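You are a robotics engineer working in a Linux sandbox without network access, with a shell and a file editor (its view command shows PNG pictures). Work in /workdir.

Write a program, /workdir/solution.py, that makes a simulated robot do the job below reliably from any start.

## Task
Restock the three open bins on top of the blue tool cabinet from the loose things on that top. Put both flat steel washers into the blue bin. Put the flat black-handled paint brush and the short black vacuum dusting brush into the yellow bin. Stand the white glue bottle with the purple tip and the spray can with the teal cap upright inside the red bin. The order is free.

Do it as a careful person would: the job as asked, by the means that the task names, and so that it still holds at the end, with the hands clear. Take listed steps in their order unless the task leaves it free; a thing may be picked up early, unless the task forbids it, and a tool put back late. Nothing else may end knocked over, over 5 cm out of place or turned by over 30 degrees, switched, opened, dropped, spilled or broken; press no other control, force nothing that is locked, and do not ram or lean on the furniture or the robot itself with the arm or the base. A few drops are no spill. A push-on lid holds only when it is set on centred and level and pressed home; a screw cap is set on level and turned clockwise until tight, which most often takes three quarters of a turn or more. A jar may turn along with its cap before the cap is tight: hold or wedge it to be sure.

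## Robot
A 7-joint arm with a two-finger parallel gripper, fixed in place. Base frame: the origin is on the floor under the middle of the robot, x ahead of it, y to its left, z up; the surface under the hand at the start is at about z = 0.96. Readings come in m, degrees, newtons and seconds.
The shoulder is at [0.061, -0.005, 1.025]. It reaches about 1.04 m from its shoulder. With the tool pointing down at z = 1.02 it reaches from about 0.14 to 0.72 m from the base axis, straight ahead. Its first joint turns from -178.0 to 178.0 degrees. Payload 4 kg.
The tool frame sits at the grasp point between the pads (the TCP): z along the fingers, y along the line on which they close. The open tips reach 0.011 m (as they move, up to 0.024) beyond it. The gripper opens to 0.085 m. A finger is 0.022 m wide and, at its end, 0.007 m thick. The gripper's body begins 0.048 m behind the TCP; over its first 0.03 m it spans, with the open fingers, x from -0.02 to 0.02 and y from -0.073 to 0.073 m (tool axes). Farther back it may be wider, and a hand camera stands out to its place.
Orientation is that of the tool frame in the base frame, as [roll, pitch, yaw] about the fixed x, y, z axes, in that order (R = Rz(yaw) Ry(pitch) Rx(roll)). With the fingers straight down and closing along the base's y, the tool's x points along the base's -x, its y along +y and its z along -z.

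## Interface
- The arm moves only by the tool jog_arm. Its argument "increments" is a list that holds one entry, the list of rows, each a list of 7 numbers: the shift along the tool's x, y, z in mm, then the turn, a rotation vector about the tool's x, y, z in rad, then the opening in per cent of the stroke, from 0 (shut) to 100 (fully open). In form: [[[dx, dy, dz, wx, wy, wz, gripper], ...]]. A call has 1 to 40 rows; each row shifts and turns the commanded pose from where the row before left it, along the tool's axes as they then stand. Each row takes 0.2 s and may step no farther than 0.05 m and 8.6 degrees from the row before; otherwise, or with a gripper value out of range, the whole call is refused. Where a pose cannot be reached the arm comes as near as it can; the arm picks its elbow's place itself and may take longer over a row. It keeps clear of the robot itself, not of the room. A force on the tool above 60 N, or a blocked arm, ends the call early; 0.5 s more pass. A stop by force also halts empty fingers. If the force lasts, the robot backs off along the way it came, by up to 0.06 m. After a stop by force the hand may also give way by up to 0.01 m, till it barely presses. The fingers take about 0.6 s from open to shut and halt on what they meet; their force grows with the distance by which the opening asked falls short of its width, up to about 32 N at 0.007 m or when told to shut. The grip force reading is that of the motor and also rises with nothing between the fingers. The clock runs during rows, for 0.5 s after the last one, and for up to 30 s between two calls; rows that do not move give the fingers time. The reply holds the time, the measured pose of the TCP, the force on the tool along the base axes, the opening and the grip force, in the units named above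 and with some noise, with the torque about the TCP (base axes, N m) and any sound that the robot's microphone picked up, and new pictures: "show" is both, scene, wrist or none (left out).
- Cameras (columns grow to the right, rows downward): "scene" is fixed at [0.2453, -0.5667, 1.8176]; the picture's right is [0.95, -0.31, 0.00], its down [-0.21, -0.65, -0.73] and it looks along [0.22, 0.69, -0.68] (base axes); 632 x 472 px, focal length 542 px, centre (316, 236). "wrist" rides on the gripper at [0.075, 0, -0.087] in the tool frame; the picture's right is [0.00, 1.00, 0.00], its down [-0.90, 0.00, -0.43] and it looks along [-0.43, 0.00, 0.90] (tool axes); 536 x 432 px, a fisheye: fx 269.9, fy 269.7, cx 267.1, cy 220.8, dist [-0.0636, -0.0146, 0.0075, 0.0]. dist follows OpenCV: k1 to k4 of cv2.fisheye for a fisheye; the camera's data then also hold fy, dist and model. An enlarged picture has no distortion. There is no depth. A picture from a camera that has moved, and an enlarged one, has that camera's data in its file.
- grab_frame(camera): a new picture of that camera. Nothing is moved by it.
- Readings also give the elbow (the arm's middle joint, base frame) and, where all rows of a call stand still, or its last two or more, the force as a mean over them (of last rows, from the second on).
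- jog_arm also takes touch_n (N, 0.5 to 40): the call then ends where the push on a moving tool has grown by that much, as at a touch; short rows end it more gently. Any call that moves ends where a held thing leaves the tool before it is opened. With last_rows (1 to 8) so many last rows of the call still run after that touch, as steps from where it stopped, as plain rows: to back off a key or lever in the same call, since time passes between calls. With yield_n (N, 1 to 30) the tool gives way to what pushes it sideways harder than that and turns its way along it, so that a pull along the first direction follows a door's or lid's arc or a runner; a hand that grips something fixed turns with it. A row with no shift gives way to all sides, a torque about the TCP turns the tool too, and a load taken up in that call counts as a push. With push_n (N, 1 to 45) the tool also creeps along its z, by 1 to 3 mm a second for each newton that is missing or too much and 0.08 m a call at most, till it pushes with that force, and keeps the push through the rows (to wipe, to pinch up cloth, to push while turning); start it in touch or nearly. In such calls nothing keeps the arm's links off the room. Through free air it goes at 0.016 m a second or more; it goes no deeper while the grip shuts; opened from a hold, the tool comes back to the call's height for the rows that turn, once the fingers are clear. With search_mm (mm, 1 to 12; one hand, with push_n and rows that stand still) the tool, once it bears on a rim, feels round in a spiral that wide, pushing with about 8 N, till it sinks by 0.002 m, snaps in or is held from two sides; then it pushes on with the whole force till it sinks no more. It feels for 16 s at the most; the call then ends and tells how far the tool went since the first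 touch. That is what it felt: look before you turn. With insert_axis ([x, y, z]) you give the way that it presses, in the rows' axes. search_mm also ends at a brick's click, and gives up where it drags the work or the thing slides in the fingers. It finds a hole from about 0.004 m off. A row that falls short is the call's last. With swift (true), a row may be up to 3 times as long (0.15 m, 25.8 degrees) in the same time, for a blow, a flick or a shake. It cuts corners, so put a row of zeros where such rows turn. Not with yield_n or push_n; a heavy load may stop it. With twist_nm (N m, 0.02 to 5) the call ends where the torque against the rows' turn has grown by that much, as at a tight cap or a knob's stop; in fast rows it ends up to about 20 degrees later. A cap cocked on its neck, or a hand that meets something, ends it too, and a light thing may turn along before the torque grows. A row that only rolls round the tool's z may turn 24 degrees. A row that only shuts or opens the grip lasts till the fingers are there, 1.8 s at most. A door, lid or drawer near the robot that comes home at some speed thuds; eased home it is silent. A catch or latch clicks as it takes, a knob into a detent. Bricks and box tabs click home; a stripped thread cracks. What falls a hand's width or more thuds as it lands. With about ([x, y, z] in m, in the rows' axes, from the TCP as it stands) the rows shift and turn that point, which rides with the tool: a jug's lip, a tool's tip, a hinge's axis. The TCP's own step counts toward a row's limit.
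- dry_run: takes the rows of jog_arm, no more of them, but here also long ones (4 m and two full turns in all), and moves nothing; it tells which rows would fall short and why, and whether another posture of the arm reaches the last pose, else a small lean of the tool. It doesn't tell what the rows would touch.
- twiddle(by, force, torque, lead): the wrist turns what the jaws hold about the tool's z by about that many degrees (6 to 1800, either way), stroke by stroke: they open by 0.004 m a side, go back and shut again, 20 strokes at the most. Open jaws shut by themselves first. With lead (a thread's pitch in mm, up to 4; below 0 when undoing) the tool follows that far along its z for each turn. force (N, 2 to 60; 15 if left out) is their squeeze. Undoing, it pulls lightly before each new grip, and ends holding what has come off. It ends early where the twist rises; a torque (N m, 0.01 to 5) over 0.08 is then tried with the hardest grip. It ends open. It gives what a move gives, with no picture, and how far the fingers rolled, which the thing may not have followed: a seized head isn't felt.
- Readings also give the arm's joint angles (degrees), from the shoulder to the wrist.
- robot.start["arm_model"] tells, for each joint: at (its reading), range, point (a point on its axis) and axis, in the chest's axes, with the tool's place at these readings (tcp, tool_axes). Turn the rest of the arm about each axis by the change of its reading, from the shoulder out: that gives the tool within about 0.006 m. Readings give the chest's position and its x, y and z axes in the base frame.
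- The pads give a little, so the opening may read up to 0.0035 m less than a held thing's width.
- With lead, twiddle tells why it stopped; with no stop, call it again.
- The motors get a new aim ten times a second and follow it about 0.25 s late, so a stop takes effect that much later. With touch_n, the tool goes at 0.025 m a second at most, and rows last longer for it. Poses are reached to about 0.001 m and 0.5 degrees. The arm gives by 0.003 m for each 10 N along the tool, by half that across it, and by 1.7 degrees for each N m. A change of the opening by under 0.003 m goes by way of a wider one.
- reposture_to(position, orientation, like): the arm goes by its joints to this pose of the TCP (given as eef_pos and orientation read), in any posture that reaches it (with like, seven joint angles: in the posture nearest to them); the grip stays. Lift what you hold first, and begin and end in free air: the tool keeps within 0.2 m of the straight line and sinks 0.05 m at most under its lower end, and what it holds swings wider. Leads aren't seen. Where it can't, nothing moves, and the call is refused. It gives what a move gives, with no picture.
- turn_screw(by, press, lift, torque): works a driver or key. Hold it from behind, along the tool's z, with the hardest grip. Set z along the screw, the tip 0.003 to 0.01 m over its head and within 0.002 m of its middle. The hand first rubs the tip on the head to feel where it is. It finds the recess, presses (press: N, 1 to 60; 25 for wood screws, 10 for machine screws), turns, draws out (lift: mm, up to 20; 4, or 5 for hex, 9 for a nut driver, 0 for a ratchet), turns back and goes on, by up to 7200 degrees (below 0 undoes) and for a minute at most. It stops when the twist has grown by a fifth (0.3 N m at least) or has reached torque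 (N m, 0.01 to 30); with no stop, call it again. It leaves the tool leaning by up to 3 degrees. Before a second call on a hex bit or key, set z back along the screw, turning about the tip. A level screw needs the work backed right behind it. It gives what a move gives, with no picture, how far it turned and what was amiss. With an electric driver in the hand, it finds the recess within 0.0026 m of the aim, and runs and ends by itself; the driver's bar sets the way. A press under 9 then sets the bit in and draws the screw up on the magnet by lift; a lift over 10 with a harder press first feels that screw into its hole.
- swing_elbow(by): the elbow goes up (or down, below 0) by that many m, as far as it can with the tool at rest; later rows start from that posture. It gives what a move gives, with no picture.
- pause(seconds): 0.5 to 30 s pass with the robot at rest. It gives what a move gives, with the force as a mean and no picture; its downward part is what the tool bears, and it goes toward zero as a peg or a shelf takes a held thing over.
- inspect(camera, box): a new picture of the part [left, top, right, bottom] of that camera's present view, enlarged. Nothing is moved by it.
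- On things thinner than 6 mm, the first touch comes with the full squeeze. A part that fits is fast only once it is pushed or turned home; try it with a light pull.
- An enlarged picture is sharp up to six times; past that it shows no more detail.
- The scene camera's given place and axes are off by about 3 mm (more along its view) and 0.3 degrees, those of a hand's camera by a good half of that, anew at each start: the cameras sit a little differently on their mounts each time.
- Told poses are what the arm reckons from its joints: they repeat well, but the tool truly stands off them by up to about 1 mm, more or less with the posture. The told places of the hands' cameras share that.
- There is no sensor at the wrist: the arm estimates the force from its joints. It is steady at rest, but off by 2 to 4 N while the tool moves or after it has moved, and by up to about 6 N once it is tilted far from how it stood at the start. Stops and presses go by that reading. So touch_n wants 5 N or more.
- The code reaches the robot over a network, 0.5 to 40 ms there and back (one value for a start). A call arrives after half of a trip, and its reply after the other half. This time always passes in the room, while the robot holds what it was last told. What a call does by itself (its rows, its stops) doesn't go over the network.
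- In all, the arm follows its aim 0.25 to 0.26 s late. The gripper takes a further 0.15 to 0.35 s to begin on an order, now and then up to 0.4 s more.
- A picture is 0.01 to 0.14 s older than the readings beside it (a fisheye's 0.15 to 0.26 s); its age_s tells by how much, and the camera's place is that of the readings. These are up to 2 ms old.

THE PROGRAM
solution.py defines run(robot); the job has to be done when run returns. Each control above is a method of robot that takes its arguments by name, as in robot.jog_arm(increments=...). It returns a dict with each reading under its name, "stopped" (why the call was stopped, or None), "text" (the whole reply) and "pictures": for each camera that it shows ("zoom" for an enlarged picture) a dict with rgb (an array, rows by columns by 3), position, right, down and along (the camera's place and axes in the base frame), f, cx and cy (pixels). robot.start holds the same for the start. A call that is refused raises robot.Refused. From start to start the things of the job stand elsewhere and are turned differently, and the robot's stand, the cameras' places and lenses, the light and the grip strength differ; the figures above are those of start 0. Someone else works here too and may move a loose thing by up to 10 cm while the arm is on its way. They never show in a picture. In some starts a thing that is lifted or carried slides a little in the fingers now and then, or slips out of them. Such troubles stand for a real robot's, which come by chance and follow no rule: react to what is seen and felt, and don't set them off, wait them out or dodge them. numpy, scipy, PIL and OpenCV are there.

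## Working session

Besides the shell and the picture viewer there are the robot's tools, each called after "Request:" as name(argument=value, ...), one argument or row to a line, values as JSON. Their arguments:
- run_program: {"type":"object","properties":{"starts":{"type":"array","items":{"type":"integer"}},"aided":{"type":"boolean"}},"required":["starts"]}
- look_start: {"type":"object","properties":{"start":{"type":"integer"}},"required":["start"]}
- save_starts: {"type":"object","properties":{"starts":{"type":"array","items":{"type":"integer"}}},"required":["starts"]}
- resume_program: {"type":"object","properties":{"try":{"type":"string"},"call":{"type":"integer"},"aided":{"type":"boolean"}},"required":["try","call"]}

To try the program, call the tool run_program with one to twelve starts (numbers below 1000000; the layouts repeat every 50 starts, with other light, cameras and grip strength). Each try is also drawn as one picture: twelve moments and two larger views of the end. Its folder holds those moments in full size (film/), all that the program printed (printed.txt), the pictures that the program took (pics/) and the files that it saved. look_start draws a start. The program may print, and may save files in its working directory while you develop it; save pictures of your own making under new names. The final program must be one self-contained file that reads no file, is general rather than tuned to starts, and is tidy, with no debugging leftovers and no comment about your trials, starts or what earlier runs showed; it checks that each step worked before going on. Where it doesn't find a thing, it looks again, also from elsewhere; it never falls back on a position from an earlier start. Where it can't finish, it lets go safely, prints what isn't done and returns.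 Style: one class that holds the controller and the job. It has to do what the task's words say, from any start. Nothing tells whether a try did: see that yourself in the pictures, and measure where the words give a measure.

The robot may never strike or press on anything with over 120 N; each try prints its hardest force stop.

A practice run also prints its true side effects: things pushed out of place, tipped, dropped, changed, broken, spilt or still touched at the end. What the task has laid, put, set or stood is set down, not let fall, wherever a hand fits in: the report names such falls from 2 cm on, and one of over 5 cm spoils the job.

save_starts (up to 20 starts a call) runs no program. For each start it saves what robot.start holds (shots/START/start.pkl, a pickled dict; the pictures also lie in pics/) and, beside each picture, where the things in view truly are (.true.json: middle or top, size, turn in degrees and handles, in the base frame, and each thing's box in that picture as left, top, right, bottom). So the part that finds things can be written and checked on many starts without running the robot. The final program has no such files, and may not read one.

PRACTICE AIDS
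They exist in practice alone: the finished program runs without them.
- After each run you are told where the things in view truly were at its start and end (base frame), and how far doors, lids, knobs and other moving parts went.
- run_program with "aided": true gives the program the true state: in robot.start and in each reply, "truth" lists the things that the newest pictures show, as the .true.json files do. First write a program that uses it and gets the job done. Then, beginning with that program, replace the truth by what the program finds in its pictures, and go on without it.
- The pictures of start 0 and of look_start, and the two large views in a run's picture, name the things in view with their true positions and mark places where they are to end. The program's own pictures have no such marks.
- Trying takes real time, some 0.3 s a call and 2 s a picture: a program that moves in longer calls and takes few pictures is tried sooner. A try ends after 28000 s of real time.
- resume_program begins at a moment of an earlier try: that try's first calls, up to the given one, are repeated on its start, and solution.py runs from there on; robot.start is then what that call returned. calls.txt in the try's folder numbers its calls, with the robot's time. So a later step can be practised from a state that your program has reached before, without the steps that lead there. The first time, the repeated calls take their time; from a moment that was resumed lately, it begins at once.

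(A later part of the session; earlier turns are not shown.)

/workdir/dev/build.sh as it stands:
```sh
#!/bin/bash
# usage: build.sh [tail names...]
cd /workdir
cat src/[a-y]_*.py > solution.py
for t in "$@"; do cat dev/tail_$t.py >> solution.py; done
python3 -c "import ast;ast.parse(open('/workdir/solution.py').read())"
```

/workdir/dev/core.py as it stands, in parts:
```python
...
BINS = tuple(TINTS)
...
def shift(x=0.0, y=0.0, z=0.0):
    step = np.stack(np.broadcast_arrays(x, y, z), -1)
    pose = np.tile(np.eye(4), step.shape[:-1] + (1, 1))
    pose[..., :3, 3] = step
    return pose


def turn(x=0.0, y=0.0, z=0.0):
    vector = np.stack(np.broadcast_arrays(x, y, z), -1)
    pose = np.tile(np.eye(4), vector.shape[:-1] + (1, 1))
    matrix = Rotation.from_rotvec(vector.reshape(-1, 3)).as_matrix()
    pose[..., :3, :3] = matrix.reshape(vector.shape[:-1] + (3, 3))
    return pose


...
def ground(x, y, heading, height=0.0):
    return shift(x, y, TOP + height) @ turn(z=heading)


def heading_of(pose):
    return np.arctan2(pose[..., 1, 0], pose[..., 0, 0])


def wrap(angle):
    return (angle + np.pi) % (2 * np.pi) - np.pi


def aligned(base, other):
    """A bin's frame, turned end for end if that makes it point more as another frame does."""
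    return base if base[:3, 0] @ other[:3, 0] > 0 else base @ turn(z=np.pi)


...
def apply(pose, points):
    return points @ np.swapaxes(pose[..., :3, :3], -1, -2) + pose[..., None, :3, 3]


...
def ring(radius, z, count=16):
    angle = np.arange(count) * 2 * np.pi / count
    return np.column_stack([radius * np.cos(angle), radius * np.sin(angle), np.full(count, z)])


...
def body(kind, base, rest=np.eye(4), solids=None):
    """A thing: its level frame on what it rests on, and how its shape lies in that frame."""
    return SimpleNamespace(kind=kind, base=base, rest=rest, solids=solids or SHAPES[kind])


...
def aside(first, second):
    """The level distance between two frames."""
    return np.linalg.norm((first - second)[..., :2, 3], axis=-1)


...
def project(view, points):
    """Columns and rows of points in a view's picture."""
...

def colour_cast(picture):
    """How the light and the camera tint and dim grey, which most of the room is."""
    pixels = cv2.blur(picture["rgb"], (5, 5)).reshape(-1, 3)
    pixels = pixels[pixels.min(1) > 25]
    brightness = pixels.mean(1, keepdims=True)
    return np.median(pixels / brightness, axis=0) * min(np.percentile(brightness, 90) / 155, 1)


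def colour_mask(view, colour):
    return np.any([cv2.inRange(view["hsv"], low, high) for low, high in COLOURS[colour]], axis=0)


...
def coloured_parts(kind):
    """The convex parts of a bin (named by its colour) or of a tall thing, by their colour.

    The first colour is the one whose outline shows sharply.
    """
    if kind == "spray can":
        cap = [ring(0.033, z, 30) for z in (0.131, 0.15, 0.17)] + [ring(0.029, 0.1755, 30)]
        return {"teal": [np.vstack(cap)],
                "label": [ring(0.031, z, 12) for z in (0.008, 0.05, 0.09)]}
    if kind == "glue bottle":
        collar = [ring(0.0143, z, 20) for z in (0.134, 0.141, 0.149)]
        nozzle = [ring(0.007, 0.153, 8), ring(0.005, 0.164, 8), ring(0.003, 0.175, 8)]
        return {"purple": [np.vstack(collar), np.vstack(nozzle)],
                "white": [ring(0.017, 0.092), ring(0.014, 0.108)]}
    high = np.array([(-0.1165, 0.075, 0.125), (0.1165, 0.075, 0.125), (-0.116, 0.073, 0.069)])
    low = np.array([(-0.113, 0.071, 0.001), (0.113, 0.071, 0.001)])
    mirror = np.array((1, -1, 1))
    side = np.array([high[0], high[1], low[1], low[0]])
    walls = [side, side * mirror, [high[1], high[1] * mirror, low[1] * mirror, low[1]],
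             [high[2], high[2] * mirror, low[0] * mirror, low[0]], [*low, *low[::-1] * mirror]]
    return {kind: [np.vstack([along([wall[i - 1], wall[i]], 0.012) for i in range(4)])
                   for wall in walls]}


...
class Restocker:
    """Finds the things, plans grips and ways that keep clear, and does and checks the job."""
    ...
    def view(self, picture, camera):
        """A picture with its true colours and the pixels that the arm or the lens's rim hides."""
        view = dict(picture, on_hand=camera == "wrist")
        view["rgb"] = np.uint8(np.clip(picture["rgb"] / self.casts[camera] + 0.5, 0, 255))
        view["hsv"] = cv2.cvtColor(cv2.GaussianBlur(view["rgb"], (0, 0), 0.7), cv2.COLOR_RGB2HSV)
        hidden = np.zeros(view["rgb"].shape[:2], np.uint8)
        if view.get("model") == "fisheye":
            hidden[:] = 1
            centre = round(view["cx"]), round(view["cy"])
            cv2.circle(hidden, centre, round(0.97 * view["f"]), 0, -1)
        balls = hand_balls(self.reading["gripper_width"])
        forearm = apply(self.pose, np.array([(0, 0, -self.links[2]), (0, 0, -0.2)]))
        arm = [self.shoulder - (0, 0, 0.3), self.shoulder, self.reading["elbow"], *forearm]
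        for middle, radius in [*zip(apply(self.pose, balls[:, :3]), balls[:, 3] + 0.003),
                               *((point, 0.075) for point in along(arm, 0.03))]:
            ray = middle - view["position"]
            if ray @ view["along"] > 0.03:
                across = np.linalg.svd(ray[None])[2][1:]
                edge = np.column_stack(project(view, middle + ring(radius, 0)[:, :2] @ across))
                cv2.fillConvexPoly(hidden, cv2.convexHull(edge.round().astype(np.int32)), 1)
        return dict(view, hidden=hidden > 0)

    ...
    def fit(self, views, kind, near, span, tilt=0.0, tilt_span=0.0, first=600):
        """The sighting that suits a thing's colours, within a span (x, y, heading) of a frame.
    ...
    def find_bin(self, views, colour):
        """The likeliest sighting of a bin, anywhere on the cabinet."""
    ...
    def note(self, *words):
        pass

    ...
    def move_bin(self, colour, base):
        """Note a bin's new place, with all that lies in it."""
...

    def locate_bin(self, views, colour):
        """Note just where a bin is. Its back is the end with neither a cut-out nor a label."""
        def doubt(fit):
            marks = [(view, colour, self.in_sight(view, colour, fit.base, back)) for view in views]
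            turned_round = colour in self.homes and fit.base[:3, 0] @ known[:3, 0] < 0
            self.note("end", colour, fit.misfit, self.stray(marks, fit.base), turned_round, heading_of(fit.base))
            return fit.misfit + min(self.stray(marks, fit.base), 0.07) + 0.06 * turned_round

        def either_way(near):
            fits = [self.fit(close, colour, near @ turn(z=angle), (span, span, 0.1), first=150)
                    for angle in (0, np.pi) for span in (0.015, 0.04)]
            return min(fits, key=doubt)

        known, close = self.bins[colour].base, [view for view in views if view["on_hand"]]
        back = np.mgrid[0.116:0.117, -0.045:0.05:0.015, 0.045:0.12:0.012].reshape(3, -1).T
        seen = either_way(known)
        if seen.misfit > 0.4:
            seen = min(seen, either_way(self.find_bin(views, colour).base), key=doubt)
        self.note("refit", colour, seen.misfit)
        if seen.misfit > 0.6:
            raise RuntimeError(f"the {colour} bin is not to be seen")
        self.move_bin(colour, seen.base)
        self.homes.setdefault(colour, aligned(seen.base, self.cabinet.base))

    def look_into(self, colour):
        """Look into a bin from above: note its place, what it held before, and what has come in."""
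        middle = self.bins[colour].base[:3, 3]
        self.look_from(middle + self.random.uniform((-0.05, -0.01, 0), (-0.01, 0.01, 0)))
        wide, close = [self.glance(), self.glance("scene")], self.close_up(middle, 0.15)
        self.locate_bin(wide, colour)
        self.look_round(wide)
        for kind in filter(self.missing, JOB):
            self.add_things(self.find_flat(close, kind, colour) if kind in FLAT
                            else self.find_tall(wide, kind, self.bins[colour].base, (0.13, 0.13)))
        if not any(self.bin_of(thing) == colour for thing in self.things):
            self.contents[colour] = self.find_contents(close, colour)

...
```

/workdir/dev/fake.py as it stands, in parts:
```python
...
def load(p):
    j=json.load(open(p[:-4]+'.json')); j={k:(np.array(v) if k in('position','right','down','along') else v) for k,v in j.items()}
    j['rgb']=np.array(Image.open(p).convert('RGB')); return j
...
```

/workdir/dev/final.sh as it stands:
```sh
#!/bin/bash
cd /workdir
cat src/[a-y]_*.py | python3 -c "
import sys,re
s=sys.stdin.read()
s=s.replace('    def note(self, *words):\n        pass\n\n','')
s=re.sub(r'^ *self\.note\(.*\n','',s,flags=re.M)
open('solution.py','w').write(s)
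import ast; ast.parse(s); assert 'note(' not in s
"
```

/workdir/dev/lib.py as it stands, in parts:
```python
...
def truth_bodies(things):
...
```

```bash
cd /workdir && python3 - <<'E'
import glob
def where(t): return [f for f in glob.glob('src/*.py') if t in open(f).read()][0]
def sub(a,b):
    f=where(a); s=open(f).read(); assert s.count(a)==1,(f,a,s.count(a)); open(f,'w').write(s.replace(a,b))
f=where('def locate_bin'); s=open(f).read()
a=s.index('    def locate_bin'); b=s.index('    def look_into')
s=s[:a]+'''    def locate_bin(self, views, colour):
        """Note just where a bin is, and which way round, by its silhouette in the first view."""
        def mismatch(fit):
            drawn = np.zeros(view["hidden"].shape, np.uint8)
            for part in coloured_parts(colour)[colour]:
                draw_hull(drawn, view, apply(fit.base, part))
            self.note("end", colour, heading_of(fit.base), np.sum((drawn != colour_mask(view, colour)) & ~view["hidden"]))
            return np.sum((drawn != colour_mask(view, colour)) & ~view["hidden"])

        def either_way(near):
            fits = [self.fit([view], colour, near @ turn(z=angle), (span, span, 0.1), first=150)
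                    for angle in (0, np.pi) for span in (0.015, 0.04)]
            return min(fits, key=mismatch)

        view = views[0]
        seen = either_way(self.bins[colour].base)
        if seen.misfit > 0.33:
            seen = min(seen, either_way(self.find_bin(views, colour).base), key=mismatch)
        self.note("refit", colour, seen.misfit)
        if seen.misfit > 0.6:
            raise RuntimeError(f"the {colour} bin is not to be seen")
        self.move_bin(colour, seen.base)
        self.homes.setdefault(colour, aligned(seen.base, self.cabinet.base))

'''+s[b:]
open(f,'w').write(s)
sub('''def colour_cast(picture):''','''def draw_hull(canvas, view, points):
    pixels = np.column_stack(project(view, points)).round().astype(np.int32)
    cv2.fillConvexPoly(canvas, cv2.convexHull(pixels), 1)


def colour_cast(picture):''')
sub('''                edge = np.column_stack(project(view, middle + ring(radius, 0)[:, :2] @ across))
                cv2.fillConvexPoly(hidden, cv2.convexHull(edge.round().astype(np.int32)), 1)
''','''                draw_hull(hidden, view, middle + ring(radius, 0)[:, :2] @ across)
''')
sub('''    walls = [side, side * mirror, [high[1], high[1] * mirror, low[1] * mirror, low[1]],
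             [high[2], high[2] * mirror, low[0] * mirror, low[0]], [*low, *low[::-1] * mirror]]
''','''    lip = np.array([high[0], high[2], high[2] - (0, 0.01, 0), high[0] - (0, 0.01, 0)])
    walls = [side, side * mirror, lip, lip * mirror, [*low, *low[::-1] * mirror],
             [high[1], high[1] * mirror, low[1] * mirror, low[1]],
             [high[2], high[2] * mirror, low[0] * mirror, low[0]]]
''')
E
cd dev; cat > tends4.py <<'E'
import os; os.environ['OMP_NUM_THREADS']=os.environ['OPENBLAS_NUM_THREADS']='1'
from lib import *
LAY=pickle.load(open('/workdir/dev/lay.pkl','rb'))
rng=np.random.default_rng(1); n=0; D=[]; M=[]; F=[]
for f in sorted(glob.glob('looks/*.pkl'))[int(sys.argv[1])::2]:
    st,looks=pickle.load(open(f,'rb')); R=Restocker(types.SimpleNamespace(start=st)); lay=LAY[int(f[:-4].split('start')[-1])%50]
    R.cabinet=body('cabinet',lay[0].base)
    ref={l['colour']:ground(*l['pose']) for l in looks[:3]}; ref['yellow']=aligned(ref['yellow'],np.eye(4))
    R.bins={c:body('bin',b@shift(*rng.uniform(-1,1,2)*(0.03,0.008))@turn(z=np.pi*rng.integers(2))) for c,b in ref.items()}
    c=BINS[rng.integers(3)]; R.bins[c].base=R.bins[c].base@turn(z=np.pi/2)
    for i,l in enumerate(looks):
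        N=[]; R.note=lambda *a:N.append(a)
        c=l['colour']; R.reading=l['reading']; R.things=[body(k,ground(*p,0)) for k,p in l['tall'].items()]
        try: R.locate_bin([R.view(l[x],x) for x in('wrist','scene')],c)
        except RuntimeError as e: print(f,i,e); continue
        n+=1; b=R.bins[c].base
        e=[(np.cos(a[2]-heading_of(ref[c]))>0.7,a[3]) for a in N if a[0]=='end']
        M.append(min(v for ok,v in e if not ok)-min([v for ok,v in e if ok],default=1e6)); F.append([a[2] for a in N if a[0]=='refit'][0])
        if c!='red' and i<3: D.append(aside(b,lay[1][c].base))
        if M[-1]<300 or F[-1]>0.4 or aside(b,ground(*l['pose']))>0.008: print(f,i,c,b[:2,3].round(3),heading_of(b).round(2),np.round(l['pose'],3),round(M[-1],3),round(F[-1],2))
print(n,np.percentile(D,[50,90,99,100]).round(4),np.sort(M)[:5].round(3),np.median(M),np.percentile(F,[50,90,99,100]).round(2))
E
time (python3 tends4.py 0 | tail -20 & (sleep 2; python3 tends4.py 1 | tail -20); wait)
```

```text
looks/037_start203.pkl 0 red [ 0.707 -0.175] -3.12 [ 0.696 -0.175 -3.105] 961 0.23
looks/039_start216.pkl 5 yellow [0.656 0.302] 0.0 [0.669 0.301 3.137] 2001 0.25
looks/061_start2015.pkl 4 red [ 0.757 -0.19 ] -0.0 [ 0.765 -0.19   0.001] 2937 0.21
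looks/072_start2053.pkl 0 red [ 0.707 -0.172] -3.12 [ 0.696 -0.172 -3.11 ] 868 0.17
443 [0.0017 0.0031 0.0045 0.0047] [599 659 768 807 818] 3709.0 [0.22 0.28 0.32 0.38]
looks/037_start202.pkl 1 blue [0.657 0.08 ] -0.0 [ 0.643  0.08  -0.007] 4315 0.24
looks/037_start202.pkl 4 red [ 0.657 -0.139] 0.0 [ 0.645 -0.139 -0.003] 1453 0.19
looks/037_start202.pkl 7 blue [0.657 0.08 ] -0.0 [ 0.643  0.08  -0.006] 4627 0.18
439 [0.0016 0.0032 0.0045 0.0047] [507 573 746 782 786] 3718.0 [0.21 0.29 0.35 0.37]
real	1m50.343s
user	3m30.111s
sys	0m3.287s
```

```bash
cd /workdir && dev/build.sh log && echo ok
```

```text
ok
```

Request:
run_program(
  starts=[321,178,176,216,202,182,2053,2015],
  aided=true,
)

```text
start 321: the program ran to its end; ended at 443 s after 229 calls; force stops 0; side effects: none; picture: runs/073_start321/film.png
truly, at the start (base frame, m): washer middle [0.491, 0.168, 0.961], turned 51.0 degrees; parts bin middle [0.644, 0.007, 1.022], turned -95.0 degrees; washer middle [0.548, -0.165, 0.961], turned 53.0 degrees; black-handled paint brush middle [0.685, 0.129, 0.966], turned -89.0 degrees; parts bin middle [0.707, 0.25, 1.022], turned -90.0 degrees; black dusting brush attachment middle [0.508, 0.252, 0.979], turned -87.0 degrees; glue bottle middle [0.438, 0.052, 1.047], turned 83.0 degrees; contact cleaner can middle [0.488, -0.239, 1.041], turned -179.0 degrees; lid middle [0.488, -0.239, 1.113], turned -179.0 degrees
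truly, at the end (base frame, m): washer middle [0.614, -0.028, 0.965], turned -104.0 degrees; parts bin middle [0.644, 0.007, 1.022], turned -95.0 degrees; washer middle [0.678, 0.037, 0.965], turned -95.0 degrees; black-handled paint brush middle [0.701, 0.261, 0.97], turned -68.0 degrees; parts bin middle [0.707, 0.25, 1.022], turned -90.0 degrees; black dusting brush attachment middle [0.733, 0.252, 0.992], turned -46.0 degrees; glue bottle middle [0.651, -0.174, 1.051], turned 9.0 degrees; contact cleaner can middle [0.755, -0.195, 1.045], turned 173.0 degrees; lid middle [0.755, -0.195, 1.117], turned 173.0 degrees; toothbrush middle [0.705, 0.208, 0.972], turned 0.0 degrees; top tool cabinet drawer middle [0.508, 0.03, 0.841], slid to 0.0 (shut 0.0, open 0.375); parts bin middle [0.707, -0.19, 1.022], turned -90.0 degrees
truly, parts that move: top tool cabinet drawer slides from 0 (shut) to 375 (open) mm: 0 at the start, 0 to 0 on the way, 0 at the end; second tool cabinet drawer slides from 0 (shut) to 375 (open) mm: 0 at the start, 0 to 0 on the way, 0 at the end; third tool cabinet drawer slides from 0 (shut) to 375 (open) mm: 0 at the start, 0 to 0 on the way, 0 at the end

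start 178: the program ran to its end; ended at 586 s after 361 calls; force stops 0; side effects: none; picture: runs/073_start178/film.png
truly, at the start (base frame, m): washer middle [0.431, -0.132, 0.961], turned 174.0 degrees; parts bin middle [0.581, -0.006, 1.022], turned 94.0 degrees; washer middle [0.397, -0.147, 0.961], turned 119.0 degrees; black-handled paint brush middle [0.531, 0.15, 0.966], turned -90.0 degrees; parts bin middle [0.657, 0.25, 1.022], turned -90.0 degrees; black dusting brush attachment middle [0.458, 0.252, 0.979], turned -87.0 degrees; glue bottle middle [0.491, -0.216, 1.047], turned 85.0 degrees; contact cleaner can middle [0.382, -0.23, 1.041], turned 149.0 degrees; lid middle [0.382, -0.23, 1.113], turned 149.0 degrees
truly, at the end (base frame, m): washer middle [0.613, -0.004, 0.965], turned -138.0 degrees; parts bin middle [0.581, -0.006, 1.022], turned 94.0 degrees; washer middle [0.582, -0.052, 0.965], turned 32.0 degrees; black-handled paint brush middle [0.644, 0.247, 0.97], turned -90.0 degrees; parts bin middle [0.657, 0.252, 1.022], turned -91.0 degrees; black dusting brush attachment middle [0.648, 0.295, 0.983], turned 99.0 degrees; glue bottle middle [0.602, -0.174, 1.051], turned 96.0 degrees; contact cleaner can middle [0.705, -0.185, 1.045], turned 153.0 degrees; lid middle [0.705, -0.185, 1.117], turned 153.0 degrees; top tool cabinet drawer middle [0.458, 0.03, 0.841], slid to 0.0 (shut 0.0, open 0.375); toothbrush middle [0.654, 0.21, 0.972], turned -1.0 degrees; parts bin middle [0.657, -0.19, 1.022], turned -90.0 degrees
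truly, parts that move: top tool cabinet drawer slides from 0 (shut) to 375 (open) mm: 0 at the start, 0 to 0 on the way, 0 at the end; second tool cabinet drawer slides from 0 (shut) to 375 (open) mm: 0 at the start, 0 to 0 on the way, 0 at the end; third tool cabinet drawer slides from 0 (shut) to 375 (open) mm: 0 at the start, 0 to 0 on the way, 0 at the end
Looking again: the spray can slid in the fingers.
Looking again: the glue bottle slipped out of the fingers.
Looking again: the washer slipped out of the fingers.

start 176: the program ran to its end; ended at 400 s after 241 calls; force stops 0; side effects: none; picture: runs/073_start176/film.png
truly, at the start (base frame, m): washer middle [0.372, 0.091, 0.961], turned -12.0 degrees; parts bin middle [0.657, 0.08, 1.022], turned -90.0 degrees; washer middle [0.46, 0.029, 0.961], turned 47.0 degrees; black-handled paint brush middle [0.531, 0.2, 0.966], turned -90.0 degrees; parts bin middle [0.657, 0.3, 1.022], turned -90.0 degrees; black dusting brush attachment middle [0.458, 0.302, 0.979], turned -87.0 degrees; glue bottle middle [0.467, -0.079, 1.047], turned 62.0 degrees; parts bin top [0.657, -0.14, 0.964], turned -90.0 degrees; contact cleaner can middle [0.381, -0.21, 1.041], turned 108.0 degrees; lid middle [0.381, -0.21, 1.113], turned 108.0 degrees
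truly, at the end (base frame, m): washer middle [0.621, 0.075, 0.965], turned -49.0 degrees; parts bin middle [0.657, 0.08, 1.022], turned -90.0 degrees; washer middle [0.686, 0.109, 0.965], turned 22.0 degrees; black-handled paint brush middle [0.646, 0.3, 0.97], turned -90.0 degrees; parts bin middle [0.657, 0.3, 1.022], turned -90.0 degrees; black dusting brush attachment middle [0.628, 0.318, 0.995], turned -48.0 degrees; glue bottle middle [0.6, -0.124, 1.051], turned 29.0 degrees; contact cleaner can middle [0.704, -0.143, 1.045], turned 103.0 degrees; lid middle [0.704, -0.143, 1.117], turned 103.0 degrees; toothbrush middle [0.655, 0.258, 0.972], turned 0.0 degrees; top tool cabinet drawer middle [0.458, 0.08, 0.841], slid to 0.0 (shut 0.0, open 0.375); parts bin middle [0.657, -0.14, 1.022], turned -90.0 degrees
truly, parts that move: top tool cabinet drawer slides from 0 (shut) to 375 (open) mm: 0 at the start, 0 to 0 on the way, 0 at the end; second tool cabinet drawer slides from 0 (shut) to 375 (open) mm: 0 at the start, 0 to 0 on the way, 0 at the end; third tool cabinet drawer slides from 0 (shut) to 375 (open) mm: 0 at the start, 0 to 0 on the way, 0 at the end

start 216: the program ran to its end; ended at 369 s after 213 calls; force stops 0; side effects: none; picture: runs/073_start216/film.png
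truly, at the start (base frame, m): washer middle [0.39, 0.111, 0.961], turned -123.0 degrees; parts bin middle [0.657, 0.08, 1.022], turned -90.0 degrees; washer middle [0.383, 0.238, 0.961], turned -70.0 degrees; black-handled paint brush middle [0.471, 0.17, 0.966], turned 173.0 degrees; parts bin middle [0.657, 0.3, 1.022], turned -90.0 degrees; black dusting brush attachment middle [0.458, 0.302, 0.979], turned -87.0 degrees; glue bottle middle [0.425, -0.034, 1.047], turned 12.0 degrees; contact cleaner can middle [0.396, -0.194, 1.041], turned -21.0 degrees; lid middle [0.396, -0.194, 1.113], turned -21.0 degrees; parts bin middle [0.627, -0.138, 1.022], turned 84.0 degrees
truly, at the end (base frame, m): washer middle [0.69, 0.096, 0.965], turned -75.0 degrees; parts bin middle [0.657, 0.08, 1.022], turned -90.0 degrees; washer middle [0.629, 0.096, 0.965], turned -18.0 degrees; black-handled paint brush middle [0.661, 0.332, 0.97], turned 109.0 degrees; parts bin middle [0.657, 0.3, 1.022], turned -90.0 degrees; black dusting brush attachment middle [0.674, 0.301, 0.985], turned -30.0 degrees; glue bottle middle [0.578, -0.117, 1.051], turned -6.0 degrees; contact cleaner can middle [0.678, -0.137, 1.045], turned -24.0 degrees; lid middle [0.678, -0.137, 1.117], turned -24.0 degrees; parts bin middle [0.627, -0.138, 1.022], turned 84.0 degrees; toothbrush middle [0.655, 0.258, 0.972], turned 0.0 degrees; top tool cabinet drawer middle [0.458, 0.08, 0.841], slid to 0.0 (shut 0.0, open 0.375)
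truly, parts that move: top tool cabinet drawer slides from 0 (shut) to 375 (open) mm: 0 at the start, 0 to 0 on the way, 0 at the end; second tool cabinet drawer slides from 0 (shut) to 375 (open) mm: 0 at the start, 0 to 0 on the way, 0 at the end; third tool cabinet drawer slides from 0 (shut) to 375 (open) mm: 0 at the start, 0 to 0 on the way, 0 at the end

start 202: the program ran to its end; ended at 377 s after 210 calls; force stops 0; side effects: none; picture: runs/073_start202/film.png
truly, at the start (base frame, m): washer middle [0.392, 0.013, 0.961], turned -95.0 degrees; parts bin middle [0.657, 0.08, 1.022], turned -90.0 degrees; washer middle [0.476, 0.031, 0.961], turned 61.0 degrees; black-handled paint brush middle [0.531, 0.2, 0.966], turned -90.0 degrees; parts bin middle [0.657, 0.3, 1.022], turned -90.0 degrees; black dusting brush attachment middle [0.458, 0.302, 0.979], turned -87.0 degrees; glue bottle middle [0.408, -0.113, 1.047], turned -65.0 degrees; parts bin top [0.657, -0.14, 0.964], turned -90.0 degrees; contact cleaner can middle [0.466, -0.204, 1.041], turned 171.0 degrees; lid middle [0.466, -0.204, 1.113], turned 171.0 degrees; parts bin middle [0.657, -0.14, 1.022], turned -90.0 degrees
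truly, at the end (base frame, m): washer middle [0.688, 0.054, 0.965], turned 124.0 degrees; parts bin middle [0.657, 0.08, 1.022], turned -90.0 degrees; washer middle [0.647, 0.118, 0.965], turned -87.0 degrees; black-handled paint brush middle [0.649, 0.315, 0.97], turned -69.0 degrees; parts bin middle [0.655, 0.304, 1.022], turned -91.0 degrees; black dusting brush attachment middle [0.687, 0.306, 0.989], turned -73.0 degrees; glue bottle middle [0.606, -0.126, 1.051], turned 16.0 degrees; contact cleaner can middle [0.703, -0.136, 1.045], turned 140.0 degrees; lid middle [0.703, -0.136, 1.117], turned 140.0 degrees; top tool cabinet drawer middle [0.458, 0.08, 0.841], slid to 0.0 (shut 0.0, open 0.375); toothbrush middle [0.652, 0.262, 0.972], turned -1.0 degrees; parts bin middle [0.657, -0.14, 1.022], turned -90.0 degrees
truly, parts that move: top tool cabinet drawer slides from 0 (shut) to 375 (open) mm: 0 at the start, 0 to 0 on the way, 0 at the end; second tool cabinet drawer slides from 0 (shut) to 375 (open) mm: 0 at the start, 0 to 0 on the way, 0 at the end; third tool cabinet drawer slides from 0 (shut) to 375 (open) mm: 0 at the start, 0 to 0 on the way, 0 at the end

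start 182: the program ran to its end; ended at 381 s after 216 calls; force stops 0; side effects: none; picture: runs/073_start182/film.png
truly, at the start (base frame, m): washer middle [0.437, 0.056, 0.961], turned -28.0 degrees; parts bin middle [0.739, 0.065, 1.022], turned 168.0 degrees; washer middle [0.409, 0.169, 0.961], turned 137.0 degrees; black-handled paint brush middle [0.535, 0.137, 0.966], turned 178.0 degrees; parts bin middle [0.707, 0.3, 1.022], turned -90.0 degrees; black dusting brush attachment middle [0.508, 0.302, 0.979], turned -87.0 degrees; glue bottle middle [0.428, -0.106, 1.047], turned -76.0 degrees; parts bin top [0.664, -0.168, 0.964], turned 92.0 degrees; contact cleaner can middle [0.428, -0.201, 1.041], turned 115.0 degrees
truly, at the end (base frame, m): washer middle [0.756, 0.089, 0.965], turned 37.0 degrees; parts bin middle [0.739, 0.065, 1.022], turned 168.0 degrees; washer middle [0.777, 0.033, 0.965], turned 128.0 degrees; black-handled paint brush middle [0.716, 0.309, 0.97], turned -68.0 degrees; parts bin middle [0.707, 0.3, 1.022], turned -90.0 degrees; black dusting brush attachment middle [0.698, 0.319, 0.994], turned -52.0 degrees; glue bottle middle [0.613, -0.153, 1.051], turned -42.0 degrees; parts bin top [0.664, -0.168, 0.964], turned 92.0 degrees; contact cleaner can middle [0.716, -0.171, 1.045], turned 66.0 degrees; lid middle [0.716, -0.171, 1.117], turned 66.0 degrees; parts bin middle [0.664, -0.168, 1.022], turned 92.0 degrees; top tool cabinet drawer middle [0.508, 0.08, 0.841], slid to 0.0 (shut 0.0, open 0.375)
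truly, parts that move: top tool cabinet drawer slides from 0 (shut) to 375 (open) mm: 0 at the start, 0 to 0 on the way, 0 at the end; second tool cabinet drawer slides from 0 (shut) to 375 (open) mm: 0 at the start, 0 to 0 on the way, 0 at the end

start 2053: the program ran to its end; ended at 356 s after 203 calls; force stops 0; side effects: none; picture: runs/073_start2053/film.png
truly, at the start (base frame, m): washer middle [0.571, -0.008, 0.961], turned -129.0 degrees; parts bin middle [0.757, 0.08, 1.022], turned -90.0 degrees; washer middle [0.469, 0.083, 0.961], turned 88.0 degrees; black-handled paint brush middle [0.631, 0.2, 0.966], turned -90.0 degrees; parts bin middle [0.757, 0.3, 1.022], turned -90.0 degrees; black dusting brush attachment middle [0.558, 0.302, 0.979], turned -87.0 degrees; glue bottle middle [0.503, -0.012, 1.047], turned 140.0 degrees; parts bin top [0.706, -0.174, 0.964], turned 91.0 degrees; contact cleaner can middle [0.52, -0.146, 1.041], turned -5.0 degrees
truly, at the end (base frame, m): washer middle [0.784, 0.073, 0.965], turned 146.0 degrees; parts bin middle [0.757, 0.08, 1.022], turned -90.0 degrees; washer middle [0.701, 0.083, 0.965], turned 123.0 degrees; black-handled paint brush middle [0.742, 0.296, 0.97], turned -90.0 degrees; parts bin middle [0.757, 0.299, 1.022], turned -90.0 degrees; black dusting brush attachment middle [0.76, 0.328, 0.987], turned -99.0 degrees; glue bottle middle [0.653, -0.16, 1.051], turned 125.0 degrees; parts bin top [0.706, -0.174, 0.964], turned 91.0 degrees; contact cleaner can middle [0.756, -0.169, 1.045], turned 24.0 degrees; lid middle [0.756, -0.169, 1.117], turned 24.0 degrees; parts bin middle [0.706, -0.174, 1.022], turned 91.0 degrees; top tool cabinet drawer middle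 [0.558, 0.08, 0.841], slid to 0.0 (shut 0.0, open 0.375)
truly, parts that move: top tool cabinet drawer slides from 0 (shut) to 375 (open) mm: 0 at the start, 0 to 0 on the way, 0 at the end; second tool cabinet drawer slides from 0 (shut) to 375 (open) mm: 0 at the start, 0 to 0 on the way, 0 at the end; third tool cabinet drawer slides from 0 (shut) to 375 (open) mm: 0 at the start, 0 to 0 on the way, 0 at the end

start 2015: the program ran to its end; ended at 397 s after 222 calls; force stops 0; side effects: none; picture: runs/073_start2015/film.png
truly, at the start (base frame, m): washer middle [0.474, 0.038, 0.961], turned -22.0 degrees; parts bin middle [0.741, 0.029, 1.022], turned 4.0 degrees; washer middle [0.621, -0.083, 0.961], turned 14.0 degrees; black-handled paint brush middle [0.592, 0.036, 0.966], turned -180.0 degrees; parts bin middle [0.757, 0.25, 1.022], turned -90.0 degrees; black dusting brush attachment middle [0.558, 0.252, 0.979], turned -87.0 degrees; glue bottle middle [0.57, -0.126, 1.047], turned 174.0 degrees; contact cleaner can middle [0.568, -0.215, 1.041], turned -122.0 degrees; lid middle [0.568, -0.215, 1.113], turned -122.0 degrees
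truly, at the end (base frame, m): washer middle [0.781, 0.059, 0.965], turned -4.0 degrees; parts bin middle [0.741, 0.029, 1.022], turned 4.0 degrees; washer middle [0.79, -0.001, 0.965], turned 101.0 degrees; black-handled paint brush middle [0.771, 0.248, 0.97], turned 90.0 degrees; parts bin middle [0.757, 0.25, 1.022], turned -90.0 degrees; black dusting brush attachment middle [0.766, 0.266, 0.991], turned -62.0 degrees; glue bottle middle [0.702, -0.175, 1.051], turned 165.0 degrees; contact cleaner can middle [0.801, -0.193, 1.045], turned -153.0 degrees; lid middle [0.801, -0.193, 1.117], turned -153.0 degrees; toothbrush middle [0.755, 0.208, 0.972], turned 0.0 degrees; top tool cabinet drawer middle [0.558, 0.03, 0.841], slid to 0.0 (shut 0.0, open 0.375); parts bin middle [0.757, -0.19, 1.022], turned -90.0 degrees
truly, parts that move: top tool cabinet drawer slides from 0 (shut) to 375 (open) mm: 0 at the start, 0 to 0 on the way, 0 at the end; second tool cabinet drawer slides from 0 (shut) to 375 (open) mm: 0 at the start, 0 to 0 on the way, 0 at the end; third tool cabinet drawer slides from 0 (shut) to 375 (open) mm: 0 at the start, 0 to 0 on the way, 0 at the end
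```

```bash
cd /workdir && dev/final.sh && cd dev && cat > audit.py <<'E'
import os; os.environ['OMP_NUM_THREADS']=os.environ['OPENBLAS_NUM_THREADS']='1'
from lib import *
import re,collections
E=collections.defaultdict(list); C=collections.Counter()
for f in sorted(glob.glob('/workdir/runs/0*/notes.txt')):
    d=f[:-10]; name=d.split('/')[-1]; no=int(name[:3])
    if no<int(sys.argv[1]) or no==53 or not os.path.exists(d+'/log.pkl') or not os.path.exists(d+'/pics/000_scene.json'): continue
    st,L=pickle.load(open(d+'/log.pkl','rb')); call=0; aided='truth' in st; C['runs']+=1; C['aided']+=aided
    for l in open(f):
        m=re.match(r'#(\d+)',l)
        if m: call=int(m.group(1))
        m=re.search(r'(ADD|BIN) ([a-z ]+) \[(\S+), ([-\d.]+).*\] (\S+)',l)
        if m and aided:
            k='bin' if m.group(1)=='BIN' else m.group(2)
            if k=='bin' and no<73: continue
            T=[t for t in truth_bodies(sum((r.get('truth') or [] for _,_,r in L[max(0,call-20):call][::-1]),[])) if t.kind==k]
            b=ground(float(m.group(3)),float(m.group(4)),np.radians(float(m.group(5))))
            if not T: print(name,call,'no truth',k); continue
            t=min(T,key=lambda t:aside(t.base,b)); e=aside(t.base,b); a=abs(np.degrees(wrap(heading_of(t.base)-heading_of(b)))) if k in('bin','paint brush','dusting brush') else 0
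            inbin=', 0.964' in l
            E[k,inbin].append((e*1000,a))
            if (e>0.012 or a>12) and not(inbin and k=='dusting brush'): print(name,call,k,inbin,round(e*1000),round(a))
        m=re.search(r'contents (\w+) (.*)',l)
        if m:
            C['contents '+m.group(1)]+=1
            if m.group(1)!='yellow': print(name,call,l.strip())
        m=re.search(r'\] way .*\] (\S+) (\S+)',l)
        if m and float(m.group(1))>1.5: print(name,call,'way trouble',m.group(1))
        m=re.search(r'\] plan ([a-z ]+) \[.*\] (\S+)',l)
        if m: last=(m.group(1),float(m.group(2)))
        m=re.search(r'\] placing .*\] \[(\S+)\]',l)
        if m and (float(m.group(1))>3.5 or last[1]>8): print(name,call,'placing',last,m.group(1))
print(C)
for k,v in E.items(): print(k,len(v),np.percentile(v,[50,95,100],axis=0).T.round(1).tolist())
E
python3 audit.py 37 | cut -c1-150 | tail -70
```

```text
040_start215 270 placing ('washer', 17.54) 0.235
040_start215 649 placing ('washer', 18.21) 0.323
040_start218 221 placing ('washer', 9.15) 0.304
061_start2035 116 spray can False 12 0
061_start2035 207 spray can False 85 0
Counter({'contents yellow': 132, 'runs': 70, 'aided': 70})
('spray can', False) 240 [[3.0, 7.1, 85.1], [0.0, 0.0, 0.0]]
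('glue bottle', False) 235 [[2.0, 4.2, 9.2], [0.0, 0.0, 0.0]]
('paint brush', False) 114 [[2.2, 3.7, 4.5], [0.7, 1.5, 1.9]]
('dusting brush', False) 116 [[2.1, 3.9, 6.0], [1.4, 2.0, 2.5]]
('washer', False) 258 [[2.1, 4.1, 5.4], [0.0, 0.0, 0.0]]
('paint brush', True) 55 [[2.0, 3.6, 4.0], [0.2, 0.7, 1.0]]
('dusting brush', True) 55 [[4.7, 8.8, 9.6], [4.4, 14.5, 24.2]]
('washer', True) 139 [[2.0, 3.6, 4.5], [0.0, 0.0, 0.0]]
('bin', False) 81 [[1.4, 2.8, 3.2], [0.2, 0.7, 0.9]]
```

```bash
cd /workdir && cp solution.py dev/final_v6.py && rm -rf dev/src_v6 && cp -r src dev/src_v6 && wc solution.py && awk 'length>100' solution.py | wc -l && grep -n "note(\|open(\|pickle\|truth" solution.py | head; python3 -c "import ast;ast.parse(open('solution.py').read())"; python3 -m pyflakes solution.py 2>&1 | head
```

```text
 1516  9369 78686 solution.py
0
python3.13: No module named pyflakes
```

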